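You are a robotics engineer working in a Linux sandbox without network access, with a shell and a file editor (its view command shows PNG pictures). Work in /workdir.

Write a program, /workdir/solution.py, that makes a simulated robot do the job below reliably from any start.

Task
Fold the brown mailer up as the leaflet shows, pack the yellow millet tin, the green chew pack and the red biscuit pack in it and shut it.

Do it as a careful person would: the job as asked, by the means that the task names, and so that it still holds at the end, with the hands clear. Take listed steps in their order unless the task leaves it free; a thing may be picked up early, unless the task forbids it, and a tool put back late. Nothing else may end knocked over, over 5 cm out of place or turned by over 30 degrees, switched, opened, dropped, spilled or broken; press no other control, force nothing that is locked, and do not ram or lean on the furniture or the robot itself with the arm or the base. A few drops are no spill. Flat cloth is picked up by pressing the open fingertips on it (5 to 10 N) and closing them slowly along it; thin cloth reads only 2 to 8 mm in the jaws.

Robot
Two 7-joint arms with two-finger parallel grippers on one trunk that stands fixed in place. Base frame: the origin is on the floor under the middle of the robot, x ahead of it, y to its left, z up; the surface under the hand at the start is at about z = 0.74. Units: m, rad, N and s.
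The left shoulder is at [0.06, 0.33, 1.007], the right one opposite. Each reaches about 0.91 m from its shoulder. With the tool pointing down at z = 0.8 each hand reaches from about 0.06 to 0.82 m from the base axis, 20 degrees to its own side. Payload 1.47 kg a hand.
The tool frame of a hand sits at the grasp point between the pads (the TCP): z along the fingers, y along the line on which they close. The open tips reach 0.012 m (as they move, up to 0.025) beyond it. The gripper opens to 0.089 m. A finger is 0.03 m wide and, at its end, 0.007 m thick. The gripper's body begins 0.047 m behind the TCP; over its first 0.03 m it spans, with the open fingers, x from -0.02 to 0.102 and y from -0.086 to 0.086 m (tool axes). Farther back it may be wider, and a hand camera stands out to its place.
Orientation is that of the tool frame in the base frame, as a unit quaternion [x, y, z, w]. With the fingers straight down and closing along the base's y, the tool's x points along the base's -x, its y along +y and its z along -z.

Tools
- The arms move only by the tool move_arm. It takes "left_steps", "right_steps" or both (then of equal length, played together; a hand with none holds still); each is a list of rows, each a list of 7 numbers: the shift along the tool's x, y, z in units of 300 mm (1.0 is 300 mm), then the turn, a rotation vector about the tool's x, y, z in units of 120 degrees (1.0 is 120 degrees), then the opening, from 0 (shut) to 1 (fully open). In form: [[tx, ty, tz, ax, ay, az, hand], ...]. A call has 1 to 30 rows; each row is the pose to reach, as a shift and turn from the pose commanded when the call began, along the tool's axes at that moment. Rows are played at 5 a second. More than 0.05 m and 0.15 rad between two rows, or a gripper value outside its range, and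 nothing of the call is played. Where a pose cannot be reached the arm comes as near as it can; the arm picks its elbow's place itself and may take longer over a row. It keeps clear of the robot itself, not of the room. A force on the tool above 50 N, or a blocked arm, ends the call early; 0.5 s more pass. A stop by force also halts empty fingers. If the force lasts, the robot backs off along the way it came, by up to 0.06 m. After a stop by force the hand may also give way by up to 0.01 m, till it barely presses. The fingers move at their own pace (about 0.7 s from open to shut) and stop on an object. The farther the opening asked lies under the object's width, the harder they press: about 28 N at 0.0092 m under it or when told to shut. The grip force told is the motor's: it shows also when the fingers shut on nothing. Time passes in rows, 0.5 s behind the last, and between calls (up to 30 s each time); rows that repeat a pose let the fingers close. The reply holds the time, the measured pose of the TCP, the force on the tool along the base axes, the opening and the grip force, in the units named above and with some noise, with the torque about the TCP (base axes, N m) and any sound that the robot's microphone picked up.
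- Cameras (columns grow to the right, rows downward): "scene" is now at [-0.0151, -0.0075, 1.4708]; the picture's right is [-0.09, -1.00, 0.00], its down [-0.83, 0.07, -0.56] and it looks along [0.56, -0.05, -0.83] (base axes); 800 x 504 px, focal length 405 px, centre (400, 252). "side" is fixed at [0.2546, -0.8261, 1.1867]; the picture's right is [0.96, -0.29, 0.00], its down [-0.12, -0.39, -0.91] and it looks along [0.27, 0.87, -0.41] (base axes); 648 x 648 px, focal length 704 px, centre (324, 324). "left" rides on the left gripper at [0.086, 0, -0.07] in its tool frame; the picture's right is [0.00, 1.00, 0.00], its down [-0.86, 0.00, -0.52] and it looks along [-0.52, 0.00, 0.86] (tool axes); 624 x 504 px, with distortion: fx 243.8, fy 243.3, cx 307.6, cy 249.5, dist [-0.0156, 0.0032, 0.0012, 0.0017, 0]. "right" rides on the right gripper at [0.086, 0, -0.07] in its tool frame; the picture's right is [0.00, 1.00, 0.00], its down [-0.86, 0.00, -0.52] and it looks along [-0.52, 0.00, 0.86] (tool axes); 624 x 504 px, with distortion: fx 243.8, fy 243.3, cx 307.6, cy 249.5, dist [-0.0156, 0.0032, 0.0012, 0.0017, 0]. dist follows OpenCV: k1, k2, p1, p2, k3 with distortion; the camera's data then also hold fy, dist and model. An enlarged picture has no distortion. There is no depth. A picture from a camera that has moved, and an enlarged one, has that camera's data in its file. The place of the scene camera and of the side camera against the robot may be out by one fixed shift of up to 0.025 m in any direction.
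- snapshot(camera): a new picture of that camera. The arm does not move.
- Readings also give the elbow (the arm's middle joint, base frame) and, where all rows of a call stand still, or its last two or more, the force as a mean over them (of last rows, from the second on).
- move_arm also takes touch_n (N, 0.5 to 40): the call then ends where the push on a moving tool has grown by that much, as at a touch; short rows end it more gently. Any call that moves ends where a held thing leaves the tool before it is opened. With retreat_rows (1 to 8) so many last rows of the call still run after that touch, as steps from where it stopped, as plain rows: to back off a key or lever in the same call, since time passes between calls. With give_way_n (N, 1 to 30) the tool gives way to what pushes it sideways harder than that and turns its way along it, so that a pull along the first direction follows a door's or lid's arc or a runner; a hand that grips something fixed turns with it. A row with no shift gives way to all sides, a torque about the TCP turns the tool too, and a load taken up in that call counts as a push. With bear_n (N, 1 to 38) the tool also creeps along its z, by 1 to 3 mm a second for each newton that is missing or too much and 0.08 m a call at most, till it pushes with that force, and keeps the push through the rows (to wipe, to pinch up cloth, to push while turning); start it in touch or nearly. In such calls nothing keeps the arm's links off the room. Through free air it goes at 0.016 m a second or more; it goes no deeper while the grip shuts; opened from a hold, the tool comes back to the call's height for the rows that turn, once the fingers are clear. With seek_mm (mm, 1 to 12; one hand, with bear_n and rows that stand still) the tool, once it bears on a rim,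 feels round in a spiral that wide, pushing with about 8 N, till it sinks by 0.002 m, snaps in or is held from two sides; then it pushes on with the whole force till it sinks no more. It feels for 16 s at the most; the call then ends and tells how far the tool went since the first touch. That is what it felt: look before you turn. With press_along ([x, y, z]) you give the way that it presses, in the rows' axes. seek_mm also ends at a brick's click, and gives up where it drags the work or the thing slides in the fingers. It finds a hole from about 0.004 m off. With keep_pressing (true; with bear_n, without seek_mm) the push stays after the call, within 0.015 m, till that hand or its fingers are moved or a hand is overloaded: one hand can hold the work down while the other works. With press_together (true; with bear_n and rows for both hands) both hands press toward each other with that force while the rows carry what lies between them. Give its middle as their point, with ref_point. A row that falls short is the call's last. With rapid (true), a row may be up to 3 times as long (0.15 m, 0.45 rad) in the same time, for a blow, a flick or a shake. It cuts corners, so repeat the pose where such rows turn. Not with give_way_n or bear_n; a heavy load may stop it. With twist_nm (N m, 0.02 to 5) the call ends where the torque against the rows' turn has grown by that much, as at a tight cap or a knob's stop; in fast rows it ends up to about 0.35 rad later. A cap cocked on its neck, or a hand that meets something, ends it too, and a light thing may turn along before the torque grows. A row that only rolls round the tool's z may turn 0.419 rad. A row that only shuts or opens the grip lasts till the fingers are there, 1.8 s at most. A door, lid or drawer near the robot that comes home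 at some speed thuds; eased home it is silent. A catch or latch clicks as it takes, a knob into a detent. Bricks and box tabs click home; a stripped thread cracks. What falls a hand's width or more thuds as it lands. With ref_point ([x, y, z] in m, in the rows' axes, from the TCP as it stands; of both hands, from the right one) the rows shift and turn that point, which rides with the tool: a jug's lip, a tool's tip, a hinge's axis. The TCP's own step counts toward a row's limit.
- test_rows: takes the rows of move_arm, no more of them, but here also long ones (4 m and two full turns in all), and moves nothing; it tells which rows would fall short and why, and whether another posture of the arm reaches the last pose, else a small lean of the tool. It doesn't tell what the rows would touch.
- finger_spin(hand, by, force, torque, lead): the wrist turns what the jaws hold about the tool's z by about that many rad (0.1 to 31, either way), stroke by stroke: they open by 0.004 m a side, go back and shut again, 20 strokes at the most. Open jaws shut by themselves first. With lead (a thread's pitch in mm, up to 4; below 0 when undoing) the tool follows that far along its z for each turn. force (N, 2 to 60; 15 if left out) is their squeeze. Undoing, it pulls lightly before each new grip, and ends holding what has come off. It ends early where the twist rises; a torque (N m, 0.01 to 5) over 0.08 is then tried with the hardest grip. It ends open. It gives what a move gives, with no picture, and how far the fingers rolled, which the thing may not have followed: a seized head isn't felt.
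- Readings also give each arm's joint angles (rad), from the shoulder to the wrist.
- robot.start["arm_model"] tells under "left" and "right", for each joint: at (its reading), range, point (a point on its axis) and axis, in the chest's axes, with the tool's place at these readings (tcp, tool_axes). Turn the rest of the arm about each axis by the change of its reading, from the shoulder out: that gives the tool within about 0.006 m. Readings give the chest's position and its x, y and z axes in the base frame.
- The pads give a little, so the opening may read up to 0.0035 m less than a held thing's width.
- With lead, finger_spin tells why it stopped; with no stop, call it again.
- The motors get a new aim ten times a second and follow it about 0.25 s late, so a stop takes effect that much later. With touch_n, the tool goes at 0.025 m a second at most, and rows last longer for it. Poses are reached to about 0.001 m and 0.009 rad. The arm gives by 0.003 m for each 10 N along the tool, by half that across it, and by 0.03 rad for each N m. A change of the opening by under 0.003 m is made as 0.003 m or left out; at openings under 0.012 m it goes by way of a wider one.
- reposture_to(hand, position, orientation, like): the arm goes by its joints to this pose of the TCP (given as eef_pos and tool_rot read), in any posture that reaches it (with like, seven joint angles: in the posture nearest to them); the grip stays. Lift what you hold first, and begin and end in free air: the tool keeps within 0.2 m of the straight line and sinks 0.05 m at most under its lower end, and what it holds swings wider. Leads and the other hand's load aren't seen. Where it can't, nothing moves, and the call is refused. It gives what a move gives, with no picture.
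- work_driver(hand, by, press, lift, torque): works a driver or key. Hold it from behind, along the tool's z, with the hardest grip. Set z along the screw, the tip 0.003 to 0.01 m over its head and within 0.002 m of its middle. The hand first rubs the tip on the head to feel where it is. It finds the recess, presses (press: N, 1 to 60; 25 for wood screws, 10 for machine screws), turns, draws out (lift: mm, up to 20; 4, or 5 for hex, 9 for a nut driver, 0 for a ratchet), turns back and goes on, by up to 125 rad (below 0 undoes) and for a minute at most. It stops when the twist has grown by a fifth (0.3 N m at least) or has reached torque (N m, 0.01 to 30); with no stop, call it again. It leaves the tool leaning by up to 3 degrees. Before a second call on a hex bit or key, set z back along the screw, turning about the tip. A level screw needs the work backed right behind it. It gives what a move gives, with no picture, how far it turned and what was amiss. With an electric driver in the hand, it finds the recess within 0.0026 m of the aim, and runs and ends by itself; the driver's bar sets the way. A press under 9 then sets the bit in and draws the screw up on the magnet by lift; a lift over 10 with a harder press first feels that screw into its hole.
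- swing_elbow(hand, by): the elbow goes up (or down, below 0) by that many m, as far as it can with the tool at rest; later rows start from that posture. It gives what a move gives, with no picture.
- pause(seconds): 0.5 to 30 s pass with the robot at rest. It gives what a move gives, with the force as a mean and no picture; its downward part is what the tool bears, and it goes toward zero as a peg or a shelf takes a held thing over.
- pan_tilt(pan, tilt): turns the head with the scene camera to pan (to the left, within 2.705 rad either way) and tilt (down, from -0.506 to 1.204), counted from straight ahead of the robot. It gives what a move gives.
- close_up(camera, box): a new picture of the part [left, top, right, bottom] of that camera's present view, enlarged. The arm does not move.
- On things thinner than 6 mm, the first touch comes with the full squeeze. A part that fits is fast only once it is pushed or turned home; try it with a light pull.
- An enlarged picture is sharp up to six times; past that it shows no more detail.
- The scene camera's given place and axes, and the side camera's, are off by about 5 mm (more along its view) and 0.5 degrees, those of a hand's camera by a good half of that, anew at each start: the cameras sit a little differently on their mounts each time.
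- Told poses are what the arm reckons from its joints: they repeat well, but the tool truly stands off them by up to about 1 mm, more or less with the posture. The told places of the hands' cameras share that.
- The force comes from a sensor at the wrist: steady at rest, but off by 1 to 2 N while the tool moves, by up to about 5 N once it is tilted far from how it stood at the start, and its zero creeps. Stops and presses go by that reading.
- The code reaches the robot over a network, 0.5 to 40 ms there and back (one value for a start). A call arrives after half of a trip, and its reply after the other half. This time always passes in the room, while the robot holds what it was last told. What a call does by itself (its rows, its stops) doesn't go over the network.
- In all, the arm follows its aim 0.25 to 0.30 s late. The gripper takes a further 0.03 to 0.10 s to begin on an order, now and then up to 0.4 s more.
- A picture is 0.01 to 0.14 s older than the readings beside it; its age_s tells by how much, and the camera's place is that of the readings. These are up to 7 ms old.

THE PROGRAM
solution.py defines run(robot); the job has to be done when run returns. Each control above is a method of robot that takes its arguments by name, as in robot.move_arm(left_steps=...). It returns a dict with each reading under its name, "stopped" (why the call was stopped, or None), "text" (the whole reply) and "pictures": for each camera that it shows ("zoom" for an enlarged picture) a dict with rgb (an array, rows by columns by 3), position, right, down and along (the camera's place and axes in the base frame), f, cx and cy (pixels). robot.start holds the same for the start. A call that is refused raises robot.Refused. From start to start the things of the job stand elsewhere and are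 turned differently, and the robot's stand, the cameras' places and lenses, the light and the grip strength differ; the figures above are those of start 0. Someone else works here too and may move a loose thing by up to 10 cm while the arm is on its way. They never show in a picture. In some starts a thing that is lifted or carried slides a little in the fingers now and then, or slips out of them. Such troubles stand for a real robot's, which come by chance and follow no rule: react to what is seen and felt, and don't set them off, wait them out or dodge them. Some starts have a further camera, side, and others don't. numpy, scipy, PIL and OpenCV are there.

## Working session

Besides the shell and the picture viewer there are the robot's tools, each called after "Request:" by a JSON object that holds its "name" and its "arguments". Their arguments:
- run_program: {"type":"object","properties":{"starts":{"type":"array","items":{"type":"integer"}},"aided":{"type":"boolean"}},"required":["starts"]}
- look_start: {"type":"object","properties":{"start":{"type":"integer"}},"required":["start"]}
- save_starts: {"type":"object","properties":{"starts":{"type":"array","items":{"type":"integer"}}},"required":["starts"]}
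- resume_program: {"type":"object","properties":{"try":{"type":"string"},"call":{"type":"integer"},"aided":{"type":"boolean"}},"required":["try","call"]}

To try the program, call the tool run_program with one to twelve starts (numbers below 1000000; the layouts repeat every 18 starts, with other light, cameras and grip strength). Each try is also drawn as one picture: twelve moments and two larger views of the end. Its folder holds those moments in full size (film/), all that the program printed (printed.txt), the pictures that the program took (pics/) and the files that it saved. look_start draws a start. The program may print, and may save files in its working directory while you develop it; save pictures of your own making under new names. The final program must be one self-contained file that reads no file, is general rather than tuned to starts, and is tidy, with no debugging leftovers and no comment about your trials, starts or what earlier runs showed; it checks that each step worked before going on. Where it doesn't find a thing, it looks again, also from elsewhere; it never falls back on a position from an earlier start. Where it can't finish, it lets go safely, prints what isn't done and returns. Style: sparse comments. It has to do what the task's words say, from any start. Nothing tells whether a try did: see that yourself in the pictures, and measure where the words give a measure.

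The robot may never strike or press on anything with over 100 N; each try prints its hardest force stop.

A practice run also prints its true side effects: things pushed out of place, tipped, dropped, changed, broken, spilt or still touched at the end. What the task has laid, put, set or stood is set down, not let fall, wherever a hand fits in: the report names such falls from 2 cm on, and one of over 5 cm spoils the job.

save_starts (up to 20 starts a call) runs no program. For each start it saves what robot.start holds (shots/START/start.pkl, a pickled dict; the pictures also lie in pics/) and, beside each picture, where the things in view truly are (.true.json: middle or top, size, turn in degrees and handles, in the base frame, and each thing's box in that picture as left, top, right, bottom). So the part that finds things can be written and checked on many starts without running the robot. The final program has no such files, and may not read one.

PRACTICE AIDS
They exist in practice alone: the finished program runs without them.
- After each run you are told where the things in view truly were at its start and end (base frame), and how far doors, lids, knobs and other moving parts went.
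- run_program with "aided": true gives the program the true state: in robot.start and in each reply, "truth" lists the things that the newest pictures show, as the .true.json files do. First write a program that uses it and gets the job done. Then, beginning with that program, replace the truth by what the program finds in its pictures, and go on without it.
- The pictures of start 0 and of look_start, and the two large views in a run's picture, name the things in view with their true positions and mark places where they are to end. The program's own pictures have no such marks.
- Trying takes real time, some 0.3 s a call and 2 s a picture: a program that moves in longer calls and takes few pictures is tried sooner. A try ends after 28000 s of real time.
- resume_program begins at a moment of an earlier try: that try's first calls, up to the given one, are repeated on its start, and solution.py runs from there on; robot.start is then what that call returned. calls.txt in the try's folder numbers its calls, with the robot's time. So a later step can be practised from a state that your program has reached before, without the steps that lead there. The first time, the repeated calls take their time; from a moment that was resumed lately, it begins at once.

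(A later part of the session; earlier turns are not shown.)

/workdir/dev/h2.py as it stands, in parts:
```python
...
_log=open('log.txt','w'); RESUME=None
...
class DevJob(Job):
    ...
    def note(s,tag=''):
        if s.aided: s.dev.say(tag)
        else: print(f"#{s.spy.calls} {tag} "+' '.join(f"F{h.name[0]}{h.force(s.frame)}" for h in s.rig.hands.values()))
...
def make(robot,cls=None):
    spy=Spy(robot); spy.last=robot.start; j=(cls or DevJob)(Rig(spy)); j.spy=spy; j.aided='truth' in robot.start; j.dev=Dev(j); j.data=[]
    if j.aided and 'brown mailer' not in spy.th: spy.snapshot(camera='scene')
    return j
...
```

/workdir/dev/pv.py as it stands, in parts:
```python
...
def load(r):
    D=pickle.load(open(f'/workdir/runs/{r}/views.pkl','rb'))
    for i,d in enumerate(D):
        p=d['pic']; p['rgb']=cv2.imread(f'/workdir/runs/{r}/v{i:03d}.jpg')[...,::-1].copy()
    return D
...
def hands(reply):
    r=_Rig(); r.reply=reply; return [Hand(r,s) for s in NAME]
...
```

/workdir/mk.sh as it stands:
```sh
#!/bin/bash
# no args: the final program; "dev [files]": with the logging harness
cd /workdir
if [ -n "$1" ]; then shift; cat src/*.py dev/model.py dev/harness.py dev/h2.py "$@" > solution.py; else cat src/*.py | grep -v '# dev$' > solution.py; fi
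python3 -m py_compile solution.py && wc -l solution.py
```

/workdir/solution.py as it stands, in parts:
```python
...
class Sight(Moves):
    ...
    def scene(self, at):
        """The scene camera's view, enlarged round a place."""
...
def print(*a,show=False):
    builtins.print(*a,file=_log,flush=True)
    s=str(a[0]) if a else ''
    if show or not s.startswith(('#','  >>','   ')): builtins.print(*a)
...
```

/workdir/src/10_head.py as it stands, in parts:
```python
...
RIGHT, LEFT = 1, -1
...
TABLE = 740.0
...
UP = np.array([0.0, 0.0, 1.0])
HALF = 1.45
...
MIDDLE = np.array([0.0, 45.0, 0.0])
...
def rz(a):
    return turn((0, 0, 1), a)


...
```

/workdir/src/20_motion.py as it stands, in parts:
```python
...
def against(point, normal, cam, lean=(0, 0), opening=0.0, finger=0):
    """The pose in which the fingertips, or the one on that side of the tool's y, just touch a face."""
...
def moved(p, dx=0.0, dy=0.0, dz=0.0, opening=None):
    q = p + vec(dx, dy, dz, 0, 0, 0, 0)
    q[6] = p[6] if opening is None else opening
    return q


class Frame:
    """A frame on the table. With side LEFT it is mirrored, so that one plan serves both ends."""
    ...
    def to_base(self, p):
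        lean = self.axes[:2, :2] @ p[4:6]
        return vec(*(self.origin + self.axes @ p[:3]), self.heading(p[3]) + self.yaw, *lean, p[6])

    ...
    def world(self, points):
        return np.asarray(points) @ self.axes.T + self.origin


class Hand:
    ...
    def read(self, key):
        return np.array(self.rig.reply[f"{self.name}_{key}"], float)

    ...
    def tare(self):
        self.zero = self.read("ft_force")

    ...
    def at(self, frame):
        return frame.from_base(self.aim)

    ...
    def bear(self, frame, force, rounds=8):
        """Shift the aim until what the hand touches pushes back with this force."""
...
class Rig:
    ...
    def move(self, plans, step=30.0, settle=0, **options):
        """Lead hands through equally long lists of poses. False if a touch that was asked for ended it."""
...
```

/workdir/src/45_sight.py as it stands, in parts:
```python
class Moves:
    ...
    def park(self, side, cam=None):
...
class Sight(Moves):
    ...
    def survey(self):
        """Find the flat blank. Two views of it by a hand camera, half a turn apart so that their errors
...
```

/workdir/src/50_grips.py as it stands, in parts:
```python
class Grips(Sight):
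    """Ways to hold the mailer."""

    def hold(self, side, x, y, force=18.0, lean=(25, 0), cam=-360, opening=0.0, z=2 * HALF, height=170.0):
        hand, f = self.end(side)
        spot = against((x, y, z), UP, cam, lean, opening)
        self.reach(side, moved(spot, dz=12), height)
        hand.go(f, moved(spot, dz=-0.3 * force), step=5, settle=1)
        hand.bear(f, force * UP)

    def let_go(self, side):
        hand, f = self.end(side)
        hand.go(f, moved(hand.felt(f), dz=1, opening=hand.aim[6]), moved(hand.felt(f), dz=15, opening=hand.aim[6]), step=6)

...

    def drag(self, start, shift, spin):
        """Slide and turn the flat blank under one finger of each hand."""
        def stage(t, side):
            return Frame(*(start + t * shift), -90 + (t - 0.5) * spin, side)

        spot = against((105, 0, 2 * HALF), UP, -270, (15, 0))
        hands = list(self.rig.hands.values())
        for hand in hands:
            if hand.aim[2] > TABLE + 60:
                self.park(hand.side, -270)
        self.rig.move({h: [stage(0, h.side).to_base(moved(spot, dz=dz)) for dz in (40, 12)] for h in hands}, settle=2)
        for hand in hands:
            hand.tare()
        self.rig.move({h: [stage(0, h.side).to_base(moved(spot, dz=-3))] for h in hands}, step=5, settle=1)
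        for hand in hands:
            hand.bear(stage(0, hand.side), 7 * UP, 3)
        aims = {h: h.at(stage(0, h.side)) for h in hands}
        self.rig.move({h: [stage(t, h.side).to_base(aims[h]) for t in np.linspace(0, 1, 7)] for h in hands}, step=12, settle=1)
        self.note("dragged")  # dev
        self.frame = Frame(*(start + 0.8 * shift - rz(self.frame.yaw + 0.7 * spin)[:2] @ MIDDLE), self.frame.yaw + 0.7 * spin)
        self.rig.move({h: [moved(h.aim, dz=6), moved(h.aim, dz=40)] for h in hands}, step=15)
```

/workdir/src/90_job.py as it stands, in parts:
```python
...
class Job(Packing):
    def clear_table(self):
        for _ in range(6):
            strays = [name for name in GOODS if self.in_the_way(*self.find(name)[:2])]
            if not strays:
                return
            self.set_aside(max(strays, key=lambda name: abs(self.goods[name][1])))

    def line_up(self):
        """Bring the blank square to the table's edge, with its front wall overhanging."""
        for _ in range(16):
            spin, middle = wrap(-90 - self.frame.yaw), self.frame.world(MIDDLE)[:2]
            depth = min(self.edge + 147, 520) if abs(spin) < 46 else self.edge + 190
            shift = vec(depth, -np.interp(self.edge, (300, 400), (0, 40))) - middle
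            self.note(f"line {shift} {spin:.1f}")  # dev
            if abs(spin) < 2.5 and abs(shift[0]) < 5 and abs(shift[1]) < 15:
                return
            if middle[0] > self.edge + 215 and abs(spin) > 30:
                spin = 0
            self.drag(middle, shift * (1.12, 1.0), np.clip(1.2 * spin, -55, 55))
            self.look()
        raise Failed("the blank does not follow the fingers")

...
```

```bash
cd /workdir; ./mk.sh; for s in 9 11; do echo == $s; grep -n -B14 -A8 "limit at 50" runs/050_start$s/log.txt | head -70 | cut -c1-230; done; echo == 15; sed -n '/BEGIN 2/,/BEGIN 3/p' runs/050_start15/log.txt | cut -c1-200; echo == 6;  sed -n '/BEGIN 0/,/BEGIN 1/p' runs/050_start6/log.txt | cut -c1-200
```

```text
1317 solution.py
== 9
25-#66 look v12 0.97 at 528,34,-220 err[0.9 1.6]/0.4  | 
26-#66 line [-9.2  0.1] 130.2 d[-0.9 -1.6]/-0.4 
27-#74 dragged d[12.9 -5.8]/23.8  Fr[2.2 4.6 8.9] Fl[-0.9 -3.5  8.3]
28-#76 look v13 0.96 at 522,46,-196 err[-0.3  1. ]/0.3  | 
29-#76 line [-19.6  -2.7] 106.1 d[ 0.3 -1. ]/-0.3 
30-#83 dragged d[ 7.5 -2.7]/17.7  Fr[3.3 2.9 8.6] Fl[-2.2 -2.2  6.5]
31-#85 look v14 0.96 at 514,51,-178 err[ 0.9 -0.3]/0.6  | 
32-#85 line [-26.1  -5.9] 87.8 d[-0.9  0.3]/-0.6 
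33-#93 dragged d[18.5  3.8]/-0.2  Fr[-1.8  0.5  5. ] Fl[-2.7 -1.5  6.2]
34-#95 look v15 0.98 at 494,46,-178 err[0.6 0.3]/0.5  | 
35-#95 line [-5.5 -0.9] 87.8 d[-0.6 -0.3]/-0.5 
36-#101 dragged d[3.9 1.7]/20.6  Fr[3.8 1.9 6.6] Fl[-2.3 -1.4  6.1]
37-#103 look v16 0.97 at 489,44,-157 err[ 0.7 -0.1]/0.3  | 
38-#103 line [-16.9  -2.4] 66.9 d[-0.7  0.1]/-0.3 
39:  >>#110 stopped in row 8 (right hand): the force on the tool passed its limit at 50 N (the readings are from after the stop); the commanded pose is now the measured one
40:raising the front wall: stopped in row 8 (right hand): the force on the tool passed its limit at 50 N (the readings are from after the stop); the commanded pose is now the measured one
41-#110 CHECK failed d[ 8.5 -0.1]/9.8 Rwing=1 RbE=1 Fr[-0.1  0.   2.8] Fl[ 0.1 -0.5  1.2]
42-#121 look v17 0.98 at 480,41,-147 err[ 0.5 -0. ]/0.3  | front=0
43-#121 CHECK d[-0.5  0. ]/-0.3 
44-#BEGIN 1 121 raising the front wall {'first': 1, 'edge': 300.0, 'mend': ([[0.9999025240093042, -0.013962180339144972, 0.0], [0.013962180339144972, 0.9999025240093042, 0.0], [0.0, 0.0, 1.0]], [-18.483316188902222, -0.12005506857
45-#121 line [-15.   -2.9] 56.9 d[-0.5  0. ]/-0.3 
46-#133 dragged d[20.1 -6.7]/29.0 Rwing=0 Fr[4.  0.7 9.7] Fl[-3.2 -0.4  6.4]
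47-#135 look v18 0.96 at 459,36,-118 err[-0.2 -0.8]/0.3  | 
48-#135 line [-52.2 -14.9] 27.6 d[0.2 0.8]/-0.3 
== 11
16-#42 find v9 green chew pack [ 628.5 -216.2    3.8] err[1.5 0.8]
17-#43 find v10 green chew pack [ 628.6 -216.1    3.6] err[1.6 0.9]
18-#49 find v11 green chew pack [ 628.2 -216.3    3.3] err[1.2 0.7]
19-#52 took green chew pack w=34.0 grip=7.0 d[ 0.8 -1.5]/0.4 
20-  >>#56 stopped in row 5 (right hand): the force on the tool changed by as much as was asked; the commanded pose now lies on the row's line, as far along as the tool got
21-#56 put dz=-0.7 w=33.6 d[ 0.7 -1.2]/0.1 
22-#59 find v12 green chew pack [ 480.7 -340.     4.2] err[1.7 0. ]
23-#60 find v13 red biscuit pack None
24-#67 find v14 red biscuit pack [ 608.3 -367.8   95.6] err[1.3 0.2]
25-#68 find v15 yellow millet tin [452.9 364.5   0. ] err[-1.1  3.5]
26-#69 look v16 0.98 at 440,10,-55 err[-1.1  0.7]/-0.4  | 
27-#69 CHECK d[ 1.1 -0.7]/0.4 
28-#BEGIN 1 69 raising the front wall {'first': 1, 'edge': 251.0, 'mend': ([[0.9999965730559848, 0.0026179908874180927, 0.0], [-0.0026179908874180927, 0.9999965730559848, 0.0], [0.0, 0.0, 1.0]], [-1.9747344166676726, 2.93706741999
29-#69 line [-79.2 -35. ] -34.6 d[ 1.1 -0.7]/0.4 
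30:  >>#78 stopped in row 14 (left hand): the force on the tool passed its limit at 50 N (the readings are from after the stop); the commanded pose is now the measured one
31:raising the front wall: stopped in row 14 (left hand): the force on the tool passed its limit at 50 N (the readings are from after the stop); the commanded pose is now the measured one
32-#78 CHECK failed d[-11.  -65.2]/0.6  Fr[-0.1 -0.4  1. ] Fl[-1.3 -0.1  3.1]
33-#89 look v17 0.98 at 381,-17,-55 err[-0.8  1.5]/0.1  | front=0
34-#89 CHECK d[ 0.7 -1.5]/-0.1 
35-#BEGIN 1 89 raising the front wall {'first': 1, 'edge': 251.0, 'mend': ([[0.9999965730559848, 0.0026179908874180927, 0.0], [-0.0026179908874180927, 0.9999965730559848, 0.0], [0.0, 0.0, 1.0]], [-1.9747344166676726, 2.93706741999
36-#89 line [-20.   -8.6] -35.1 d[ 0.7 -1.5]/-0.1 
37-#97 dragged d[-15.1 -10.3]/-26.9  Fr[4.7 1.3 8.6] Fl[-4.5 -0.5  9. ]
38-#99 look v18 0.97 at 364,-9,-82 err[-1.1  0.7]/0.2  | 
39-#99 line [-10.4   3.2] -8.0 d[ 1.1 -0.7]/-0.2 
== 15
#BEGIN 2 88 raising the back wall {'first': 2, 'edge': 249.0, 'mend': ([[0.9999939076577904, -0.0034906514152235335, 0.0], [0.0034906514152235335, 0.9999939076577904, 0.0], [0.0, 0.0, 1.0]], [13.20129
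#93 look v15 0.94 at 358,-6,-87 err[ 0.4 -1.5]/0.5  | 
#100 carry 1 rad=6.1 tan=0.1 d[-0.5  0.5]/-0.5  Fr[1.6 6.1 0. ] Fl[-0.8 -1.3 18.2]
#101 carry 2.5 rad=6.2 tan=0.1 d[-0.5  0.5]/-0.5 back=1 Fr[1.9 6.2 0.2] Fl[-0.7 -1.4 18.2]
#102 carry 6 rad=6.2 tan=1.0 d[-0.9  0.3]/-0.8 back=3 lid=3 Rwing=2 Fr[ 2.1  6.3 -0.3] Fl[-0.8 -1.6 18.2]
#103 carry 14 rad=6.0 tan=1.4 d[-0.9  0.3]/-0.8 back=8 lid=7 Rwing=5 Fr[1.8 6.1 0.1] Fl[-0.6 -1.6 18.2]
#104 carry 25 rad=5.4 tan=2.0 d[-0.9  0.3]/-0.8 back=16 lid=13 Rwing=6 Fr[2.2 5.7 0.5] Fl[-0.6 -1.8 18.2]
#105 carry 38 rad=6.1 tan=2.3 d[-0.9  0.3]/-0.8 back=28 lid=14 Fr[1.7 6.2 2. ] Fl[-0.9 -1.7 18.4]
#108 rest d[-0.9  0.3]/-0.8 back=6 lid=-2 Rwing=1 Fl[-0.6 -1.6 18.2]
#112 carry 17 rad=5.3 tan=0.9 d[-0.9  0.1]/-0.8 back=12 lid=1 Rwing=4 Fr[0.6 5.4 0.7] Fl[-0.7 -1.9 18.1]
#114 carry 27 rad=6.5 tan=1.2 d[-0.7 -0.3]/-1.0 back=19 lid=6 Rwing=6 Fr[1.9 6.3 1.9] Fl[-0.6 -2.3 18.2]
#116 carry 38 rad=7.3 tan=1.9 d[-0.7 -0.3]/-1.1 back=27 lid=12 Fr[1.4 6.9 3. ] Fl[-0.6 -2.3 18.3]
#118 carry 50 rad=6.3 tan=1.9 d[-0.7 -0.3]/-1.1 back=38 lid=14 Rwing=7 Fr[1.7 5.5 3.6] Fl[-0.7 -2.2 17.9]
#120 carry 65 rad=1.6 tan=1.2 d[-0.7 -0.3]/-1.1 back=57 lid=11 Fr[1.1 1.8 0.9] Fl[-0.8 -2.4 18.2]
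#121 carry 85 rad=-0.0 tan=1.1 d[-0.7 -0.3]/-1.1 back=78 lid=9 Fr[ 0.3  1.1 -0.1] Fl[-0.6 -2.1 18.2]
#122 carry 105 rad=0.1 tan=0.7 d[-0.7 -0.3]/-1.1 back=100 Rwing=6 Fl[-0.5 -2.  18. ]
raising the back wall: the lid slipped off the finger
#123 CHECK failed d[-0.7 -0.3]/-1.1 back=92 lid=6 front=46 Rwing=5 Fl[-0.5 -2.2 18.4]
#134 look v16 0.96 at 356,-5,-88 err[-0.3 -1.2]/0.4  | back=39 front=45
#134 CHECK d[0.3 1.2]/-0.4 back=41 lid=0 front=46 Rwing=1
#BEGIN 3 134 creasing the long walls {'first': 3, 'edge': 249.0, 'mend': ([[0.9999939076577904, -0.0034906514152235335, 0.0], [0.0034906514152235335, 0.9999939076577904, 0.0], [0.0, 0.0, 1.0]], [13.20
== 6
#BEGIN 0 20 making room {'first': 0, 'edge': 299.0, 'mend': ([[0.9999984769132877, 0.0017453283658987056, 0.0], [-0.0017453283658987056, 0.9999984769132877, 0.0], [0.0, 0.0, 1.0]], [-17.7981991036811,
#21 find v0 green chew pack None
#22 find v1 green chew pack [ 380.4 -454.1  157.7] err[ 0.4 -1.1]
#23 find v2 red biscuit pack None
#24 find v3 red biscuit pack [ 557.  -490.7  129.7] err[ 1.  -1.7]
#25 find v4 yellow millet tin [725.   49.8   0. ] err[-3.  -0.2]
#26 find v5 yellow millet tin [725.1  49.8   0. ] err[-2.9 -0.2]
#27 find v6 yellow millet tin [725.1  50.    0. ] err[-2.9  0. ]
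#31 find v7 yellow millet tin [728.   48.7   0. ] err[-0.  -1.3]
#34 took yellow millet tin w=50.5 grip=18.3 d[0.2 0.3]/-0.2 
  >>#36 stopped in row 10 (left hand): the held thing left the tool; the commanded pose is now the measured one
making room: stopped in row 10 (left hand): the held thing left the tool; the commanded pose is now the measured one
#36 CHECK failed d[0.2 0.2]/-0.3 
#45 look v8 0.97 at 512,-150,-119 err[-0.3 -0.4]/0.2  | 
#45 CHECK d[0.3 0.4]/-0.2  Fl[-0.3  0.9  1. ]
#BEGIN 0 45 making room {'first': 0, 'edge': 299.0, 'mend': ([[0.9999984769132877, 0.0017453283658987056, 0.0], [-0.0017453283658987056, 0.9999984769132877, 0.0], [0.0, 0.0, 1.0]], [-17.7981991036811,
#46 find v9 green chew pack [ 380.2 -454.   158.1] err[ 0.2 -1. ]
#47 find v10 red biscuit pack [ 556.9 -490.5  130.1] err[ 0.9 -1.5]
#48 find v11 yellow millet tin [685.8 200.1   0. ] err[-4.2  0.1]
#49 find v12 yellow millet tin [685.6 199.8   0. ] err[-4.4 -0.2]
#50 find v13 yellow millet tin [685.5 199.9   0. ] err[-4.5 -0.1]
#52 find v14 yellow millet tin [688.7 203.2   0. ] err[-1.3  3.2]
#55 took yellow millet tin w=50.9 grip=17.9 d[0.3 0.4]/-0.2 
  >>#57 stopped in row 6 (left hand): the held thing left the tool; the commanded pose is now the measured one
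making room: stopped in row 6 (left hand): the held thing left the tool; the commanded pose is now the measured one
#57 CHECK failed d[0.3 0.4]/-0.2 
#64 look v15 0.97 at 512,-150,-119 err[-0.3 -0.4]/0.2  | 
#64 CHECK d[0.3 0.4]/-0.2 
#BEGIN 0 64 making room {'first': 0, 'edge': 299.0, 'mend': ([[0.9999984769132877, 0.0017453283658987056, 0.0], [-0.0017453283658987056, 0.9999984769132877, 0.0], [0.0, 0.0, 1.0]], [-17.7981991036811,
#65 find v16 green chew pack [ 380.3 -454.   158.1] err[ 0.3 -1. ]
#66 find v17 red biscuit pack [ 556.9 -490.4  130.4] err[ 0.9 -1.4]
#67 find v18 yellow millet tin [671.2 292.1   0. ] err[-5.8 -4.9]
#68 find v19 yellow millet tin [671.3 291.6   0. ] err[-5.7 -5.4]
#69 find v20 yellow millet tin [671.2 291.6   0. ] err[-5.8 -5.4]
#71 find v21 yellow millet tin [676.3 295.8   0. ] err[-0.7 -1.2]
#74 took yellow millet tin w=50.5 grip=17.7 d[0.3 0.3]/-0.1 
  >>#78 stopped in row 6 (left hand): the force on the tool changed by as much as was asked; the commanded pose now lies on the row's line, as far along as the tool got
#78 put dz=-1.8 w=50.5 d[0.3 0.4]/-0.2 
#81 find v22 green chew pack [ 380.3 -454.1  157.9] err[ 0.3 -1.1]
#82 find v23 red biscuit pack [ 556.9 -490.4  130.3] err[ 0.9 -1.4]
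#83 find v24 yellow millet tin [655.5 339.1   0. ] err[-4.5 -0.9]
#84 look v25 0.97 at 512,-150,-119 err[-0.3 -0.4]/0.2  | 
#84 CHECK d[0.3 0.4]/-0.2 
#BEGIN 1 84 raising the front wall {'first': 1, 'edge': 299.0, 'mend': ([[0.9999984769132877, 0.0017453283658987056, 0.0], [-0.0017453283658987056, 0.9999984769132877, 0.0], [0.0, 0.0, 1.0]], [-17.798
```

Request:
{"name": "run_program", "arguments": {"starts": [108,111]}}

```text
start 108: the program ran to its end; ended at 746 s after 397 calls; force stops 0; side effects: none; picture: runs/051_start108/film.png
truly, at the start (base frame, m): brown mailer middle [0.453, -0.07, 0.741], turned -69.0 degrees; yellow millet tin middle [0.6, 0.274, 0.748], turned 97.0 degrees; brown mailer inside top [0.457, -0.068, 0.743], turned -69.0 degrees; green chew pack middle [0.386, -0.354, 0.748], turned 30.0 degrees; red biscuit pack middle [0.571, -0.404, 0.748], turned -151.0 degrees; brown mailer left wall top middle [0.393, 0.087, 0.741], turned to 0.0 degrees (shut 90.0, open 0.0); brown mailer left inner wall middle [0.38, 0.12, 0.741], turned to 0.0 degrees (shut 90.0, open 0.0); brown mailer left outer wall middle [0.406, 0.053, 0.741], turned to -0.0 degrees (shut 90.0, open 0.0); brown mailer left front ear middle [0.328, 0.011, 0.741], turned to -0.0 degrees (shut 90.0, open 0.0); brown mailer left back ear middle [0.493, 0.074, 0.741], turned to 0.0 degrees (shut 90.0, open 0.0); brown mailer right front ear middle [0.414, -0.213, 0.741], turned to -0.0 degrees (shut 90.0, open 0.0); brown mailer front wall middle [0.37, -0.102, 0.741], turned to 0.0 degrees (shut 90.0, open 0.0); brown mailer right inner wall middle [0.527, -0.26, 0.741], turned to 0.0 degrees (shut 90.0, open 0.0); brown mailer right wall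 top middle [0.514, -0.226, 0.741], turned to 0.0 degrees (shut 90.0, open 0.0); brown mailer back wall middle [0.537, -0.037, 0.741], turned to -0.0 degrees (shut 90.0, open 0.0); brown mailer left lid wing middle [0.579, 0.098, 0.741], turned to 0.0 degrees (shut 90.0, open 0.0)
truly, at the end (base frame, m): brown mailer middle [0.504, -0.003, 0.741], turned -91.0 degrees; yellow millet tin middle [0.503, -0.006, 0.751], turned -82.0 degrees; brown mailer inside top [0.508, -0.004, 0.743], turned -91.0 degrees; green chew pack middle [0.499, -0.063, 0.751], turned 178.0 degrees; red biscuit pack middle [0.502, 0.052, 0.751], turned -1.0 degrees; brown mailer right wall top middle [0.502, -0.099, 0.807], turned to 90.8 degrees (shut 90.0, open 0.0); brown mailer left wall top middle [0.506, 0.092, 0.808], turned to 88.7 degrees (shut 90.0, open 0.0); brown mailer right front ear middle [0.471, -0.098, 0.773], turned to 89.5 degrees (shut 90.0, open 0.0); brown mailer right outer wall middle [0.502, -0.102, 0.775], turned to 89.6 degrees (shut 90.0, open 0.0); brown mailer right lid wing middle [0.504, -0.091, 0.781], turned to 89.7 degrees (shut 90.0, open 0.0); brown mailer left front ear middle [0.474, 0.092, 0.773], turned to 89.5 degrees (shut 90.0, open 0.0); brown mailer right inner wall middle [0.502, -0.095, 0.775], turned to 88.6 degrees (shut 90.0, open 0.0); brown mailer left outer wall middle [0.506, 0.095, 0.775], turned to 89.6 degrees (shut 90.0, open 0.0); brown mailer left lid wing middle [0.507, 0.084, 0.781], turned to 89.6 degrees (shut 90.0, open 0.0); brown mailer left inner wall middle [0.506, 0.088, 0.775], turned to 90.7 degrees (shut 90.0, open 0.0); brown mailer right back ear middle [0.533, -0.099, 0.773], turned to 89.5 degrees (shut 90.0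, open 0.0)
truly, parts that move: brown mailer left wall top turns from 90 (shut) to 0 (open) degrees: 0 at the start, -0.6 to 95.5 on the way, 88.7 at the end; brown mailer left inner wall turns from 90 (shut) to 0 (open) degrees: 0 at the start, 0 to 109.8 on the way, 90.7 at the end; brown mailer left outer wall turns from 90 (shut) to 0 (open) degrees: -0 at the start, -0 to 90.4 on the way, 89.6 at the end; brown mailer left front ear turns from 90 (shut) to 0 (open) degrees: -0 at the start, -14.1 to 167.6 on the way, 89.5 at the end; brown mailer left back ear turns from 90 (shut) to 0 (open) degrees: 0 at the start, -12.9 to 158.6 on the way, 89.5 at the end; brown mailer right front ear turns from 90 (shut) to 0 (open) degrees: -0 at the start, -14.1 to 168.1 on the way, 89.5 at the end; brown mailer front wall turns from 90 (shut) to 0 (open) degrees: 0 at the start, 0 to 143.9 on the way, 89.2 at the end; brown mailer right inner wall turns from 90 (shut) to 0 (open) degrees: 0 at the start, 0 to 107.5 on the way, 88.6 at the end
The mailer is folded, packed and shut.

start 111: the program ran to its end; ended at 897 s after 491 calls; force stops 1, the hardest at 50 N; side effects: none; picture: runs/051_start111/film.png
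truly, at the start (base frame, m): brown mailer middle [0.443, 0.041, 0.741], turned -84.0 degrees; yellow millet tin middle [0.595, 0.308, 0.748], turned -132.0 degrees; brown mailer inside top [0.447, 0.041, 0.743], turned -84.0 degrees; green chew pack middle [0.476, -0.309, 0.748], turned 0.0 degrees; red biscuit pack middle [0.684, -0.163, 0.748], turned -49.0 degrees; brown mailer left outer wall middle [0.429, 0.171, 0.741], turned to -0.0 degrees (shut 90.0, open 0.0); brown mailer left wall top middle [0.425, 0.207, 0.741], turned to 0.0 degrees (shut 90.0, open 0.0); brown mailer left inner wall middle [0.421, 0.243, 0.741], turned to 0.0 degrees (shut 90.0, open 0.0); brown mailer right inner wall middle [0.465, -0.162, 0.741], turned to 0.0 degrees (shut 90.0, open 0.0); brown mailer left back ear middle [0.517, 0.17, 0.741], turned to 0.0 degrees (shut 90.0, open 0.0); brown mailer left front ear middle [0.342, 0.15, 0.741], turned to -0.0 degrees (shut 90.0, open 0.0); brown mailer right wall top middle [0.461, -0.126, 0.741], turned to 0.0 degrees (shut 90.0, open 0.0); brown mailer back wall middle [0.532, 0.05, 0.741], turned to -0.0 degrees (shut 90.0, open 0.0); brown mailer front wall middle [0.354, 0.031, 0.741], turned to -0.0 degrees (shut 90.0, open 0.0); brown mailer right outer wall middle [0.457, -0.09, 0.741], turned to -0.0 degrees (shut 90.0, open 0.0); brown mailer left lid wing middle [0.607, 0.171, 0.741], turned to 0.0 degrees (shut 90.0, open 0.0)
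truly, at the end (base frame, m): brown mailer middle [0.503, 0.0, 0.741], turned -90.0 degrees; yellow millet tin middle [0.508, -0.003, 0.751], turned 39.0 degrees; brown mailer inside top [0.507, 0.0, 0.743], turned -90.0 degrees; green chew pack middle [0.506, -0.057, 0.751], turned 180.0 degrees; red biscuit pack middle [0.505, 0.056, 0.751], turned -179.0 degrees; brown mailer left wall top middle [0.503, 0.096, 0.808], turned to 88.1 degrees (shut 90.0, open 0.0); brown mailer right wall top middle [0.504, -0.095, 0.807], turned to 90.5 degrees (shut 90.0, open 0.0); brown mailer right front ear middle [0.472, -0.095, 0.773], turned to 89.5 degrees (shut 90.0, open 0.0); brown mailer left front ear middle [0.471, 0.095, 0.773], turned to 89.5 degrees (shut 90.0, open 0.0); brown mailer left outer wall middle [0.503, 0.099, 0.775], turned to 89.6 degrees (shut 90.0, open 0.0); brown mailer right outer wall middle [0.504, -0.098, 0.775], turned to 89.6 degrees (shut 90.0, open 0.0); brown mailer left lid wing middle [0.503, 0.087, 0.783], turned to 90.0 degrees (shut 90.0, open 0.0); brown mailer right lid wing middle [0.504, -0.086, 0.783], turned to 90.2 degrees (shut 90.0, open 0.0); brown mailer left inner wall middle [0.503, 0.092, 0.775], turned to 91.3 degrees (shut 90.0, open 0.0); brown mailer right inner wall middle [0.504, -0.091, 0.775], turned to 88.9 degrees (shut 90.0, open 0.0); brown mailer left back ear middle [0.533, 0.096, 0.773], turned to 89.5 degrees (shut 90.0, open 0.0)
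truly, parts that move: brown mailer left outer wall turns from 90 (shut) to 0 (open) degrees: -0 at the start, -0.7 to 90.4 on the way, 89.6 at the end; brown mailer left wall top turns from 90 (shut) to 0 (open) degrees: 0 at the start, -0.6 to 94.2 on the way, 88.1 at the end; brown mailer left inner wall turns from 90 (shut) to 0 (open) degrees: 0 at the start, 0 to 109.6 on the way, 91.3 at the end; brown mailer right inner wall turns from 90 (shut) to 0 (open) degrees: 0 at the start, 0 to 109 on the way, 88.9 at the end; brown mailer left back ear turns from 90 (shut) to 0 (open) degrees: 0 at the start, -13.5 to 159.9 on the way, 89.5 at the end; brown mailer left front ear turns from 90 (shut) to 0 (open) degrees: -0 at the start, -15.7 to 167.6 on the way, 89.5 at the end; brown mailer right wall top turns from 90 (shut) to 0 (open) degrees: 0 at the start, 0 to 99.4 on the way, 90.5 at the end; brown mailer back wall turns from 90 (shut) to 0 (open) degrees: -0 at the start, -0 to 143.4 on the way, 91.1 at the end
raising the front wall: stopped in row 4 (left hand): the force on the tool passed its limit at 50 N (the readings are from after the stop); the commanded pose is now the measured one
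packing the green chew pack: stopped in row 10 (right hand): the held thing left the tool; the commanded pose is now the measured one
The mailer is folded, packed and shut.
```

View /workdir/runs/051_start111/film.png

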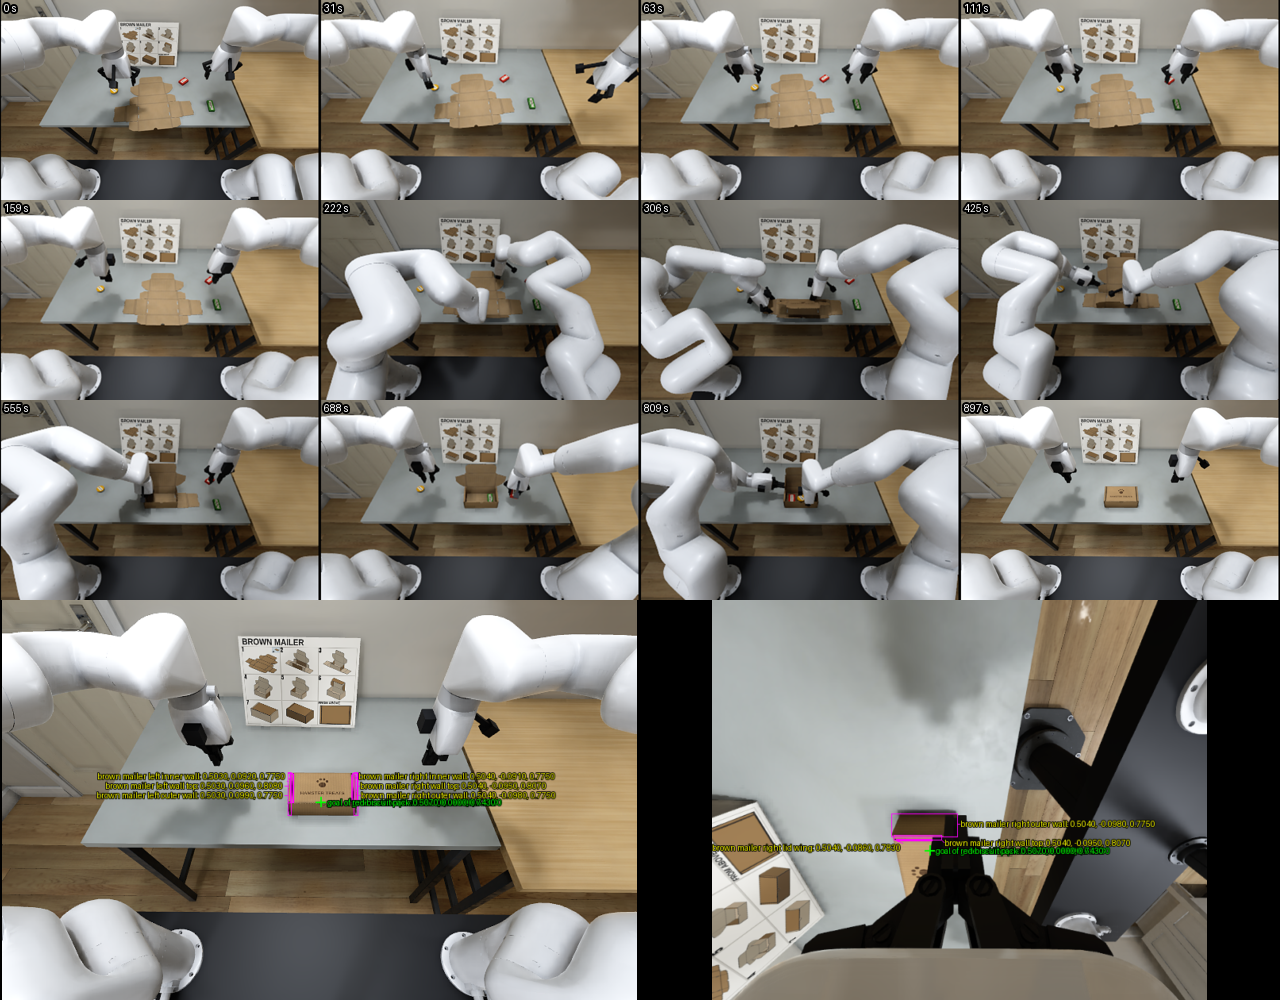

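```bash
cd /workdir; cp solution.py good_v1.py; ls shots | head -30; python3 - <<'E'
import json,glob,collections
d=collections.defaultdict(set)
for f in glob.glob('shots/*/pics/*scene.true.json'):
    t=json.load(open(f))
    t=t if isinstance(t,list) else t.get('things',t)
    for o in t:
        if not o['name'].startswith('brown mailer '): d[o['name']].add(tuple(o.get('size',())))
for k,v in d.items(): print(k,v)
E
grep -h "took" runs/050*/log.txt runs/049*/log.txt | cut -c1-80; nproc
```

```text
0
1
10
11
12
13
14
15
16
17
2
3
4
5
6
7
8
9
brown mailer {(0.196, 0.113, 0.003)}
yellow millet tin {(0.051, 0.051, 0.017)}
green chew pack {(0.075, 0.034, 0.017)}
red biscuit pack {(0.06, 0.042, 0.017)}
#32 took yellow millet tin w=50.8 grip=20.5 d[ 0.5 -1.5]/0.0 
#52 took green chew pack w=34.0 grip=7.0 d[ 0.8 -1.5]/0.4 
#319 took green chew pack w=33.6 grip=7.9 d[ 0.3 -1.1]/0.3 
#342 took red biscuit pack w=41.2 grip=6.3 d[ 0.3 -1.1]/0.3 
#363 took yellow millet tin w=50.4 grip=5.4 d[ 0.  -1.1]/0.3 
#33 took yellow millet tin w=49.5 grip=18.5 d[ 0.2 -0.3]/-0.4 
#283 took green chew pack w=33.7 grip=8.9 d[-0.2 -0.9]/0.3 
#306 took red biscuit pack w=40.9 grip=8.2 d[ 0.1 -1. ]/0.2 
#327 took yellow millet tin w=50.2 grip=18.0 d[ 0.1 -1. ]/0.3 
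#34 took yellow millet tin w=50.5 grip=18.3 d[0.2 0.3]/-0.2 
#55 took yellow millet tin w=50.9 grip=17.9 d[0.3 0.4]/-0.2 
#74 took yellow millet tin w=50.5 grip=17.7 d[0.3 0.3]/-0.1 
#328 took green chew pack w=33.4 grip=15.3 d[ 0.8 -1.3]/0.3 
#351 took red biscuit pack w=40.7 grip=12.8 d[ 0.8 -1.3]/0.3 
#372 took yellow millet tin w=50.9 grip=17.1 d[ 0.9 -1.5]/0.1 
#33 took yellow millet tin w=50.0 grip=18.2 d[-0.9 -0.2]/-0.6 
#387 took green chew pack w=33.6 grip=8.2 d[ 0.9 -0.3]/-0.1 
#410 took red biscuit pack w=40.7 grip=6.5 d[0.9 0. ]/-0.4 
#431 took yellow millet tin w=50.8 grip=18.4 d[ 0.7 -0.5]/-0.4 
#37 took green chew pack w=33.7 grip=10.3 d[-1.1  0. ]/-0.0 
#55 took red biscuit pack w=41.3 grip=7.6 d[-1.   0.2]/-0.0 
#301 took green chew pack w=34.0 grip=10.7 d[ 0.3 -1.8]/-0.3 
#324 took red biscuit pack w=41.3 grip=7.4 d[ 0.4 -1.7]/0.3 
#345 took yellow millet tin w=50.5 grip=18.9 d[ 0.  -2.3]/0.1 
#31 took red biscuit pack w=40.8 grip=6.3 d[-1.7 -0.8]/-0.2  Fr[ 0.3  0.1 -0.9]
#51 took yellow millet tin w=50.0 grip=18.4 d[-1.8 -1. ]/-0.0 
#291 took green chew pack w=33.5 grip=9.5 d[ 2.3 -4.5]/0.5 
#314 took red biscuit pack w=40.8 grip=7.5 d[ 2.3 -4.2]/0.6 
#335 took yellow millet tin w=50.5 grip=18.7 d[ 2.4 -4.5]/0.4 
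2
```

```bash
cd /workdir && python3 - <<'E'
import re
p='src/50_grips.py'; s=open(p).read()
i=s.index('    def drag(')
s=s[:i]+'''    def drag(self, shift, spin):
        """Slide and turn the flat blank under one finger of each hand, on two panels far apart."""
        before = self.frame

        def blank(t):
            yaw = before.yaw + t * spin
            return Frame(*((before.world(MIDDLE) - rz(yaw) @ MIDDLE)[:2] + t * shift), yaw)

        def stage(t, pair, side=RIGHT):
            right, left = blank(t).world([(*p, 0) for p in pair])[:, :2]
            return Frame(*(right + left) / 2, np.degrees(np.arctan2(*(right - left)[::-1])), side)

        def awkward(pair):
            x, y, _ = np.array([blank(t).world([(*p, 0) for p in pair]) for t in (0, 1)]).T
            beyond = max(0, self.edge + 25 - x.min(), np.hypot(x - 60, y + [[330], [-330]]).max() - 690)
            return abs(stage(0.5, pair).yaw + 90) + 3 * beyond

        pair = min((pair[::order] for pair in self.DRAG_SPOTS for order in (1, -1)), key=awkward)
        spot = against((np.hypot(*np.subtract(*pair)) / 2, 0, 2 * HALF), UP, -270, (15, 0))
        frames = {hand: stage(0, pair, side) for side, hand in self.rig.hands.items()}
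        for hand in frames:
            if hand.aim[2] > TABLE + 60:
                self.park(hand.side, -270)
        self.rig.move({h: [f.to_base(moved(spot, dz=dz)) for dz in (40, 12)] for h, f in frames.items()}, settle=2)
        for hand in frames:
            hand.tare()
        self.rig.move({h: [f.to_base(moved(spot, dz=-3))] for h, f in frames.items()}, step=5, settle=1)
        for hand, f in frames.items():
            hand.bear(f, 7 * UP, 3)
        way = {h: [stage(t, pair, h.side).to_base(h.at(f)) for t in np.linspace(0, 1, 7)] for h, f in frames.items()}
        self.rig.move(way, step=12, settle=1, touch_n=15)
        self.frame = blank(1)
        self.note(f"dragged {pair} {stage(0.5, pair).yaw + 90:.0f} by {shift} {spin:.0f}")  # dev
        self.rig.move({h: [moved(h.aim, dz=6), moved(h.aim, dz=40)] for h in frames}, step=15)
'''
s=s.replace('''    """Ways to hold the mailer."""
''','''    """Ways to hold the mailer."""

    DRAG_SPOTS = [((135, 0), (-135, 0)), ((0, -92), (0, 262)), ((0, -92), (0, 190)),
                  ((120, -87), (-113, 182)), ((-120, -87), (113, 182))]
''')
open(p,'w').write(s)
p='src/90_job.py'; s=open(p).read()
s=s.replace("self.drag(middle, shift * (1.12, 1.0), np.clip(1.2 * spin, -55, 55))","self.drag(shift, np.clip(spin, -55, 55))")
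open(p,'w').write(s)
E
cat > dev/d1.py <<'E'
def run(robot):
    j=make(robot); j.survey(); j.clear_table()
    try: j.line_up()
    except Failed as e: print('FAILED',e)
    _log.flush()
    for l in open('log.txt'):
        if 'dragged' in l or 'limit' in l or ('as was asked' in l and 0): builtins.print(l.strip()[:170])
    builtins.print('calls',j.spy.calls)
E
./mk.sh dev dev/d1.py
```

```text
1588 solution.py
```

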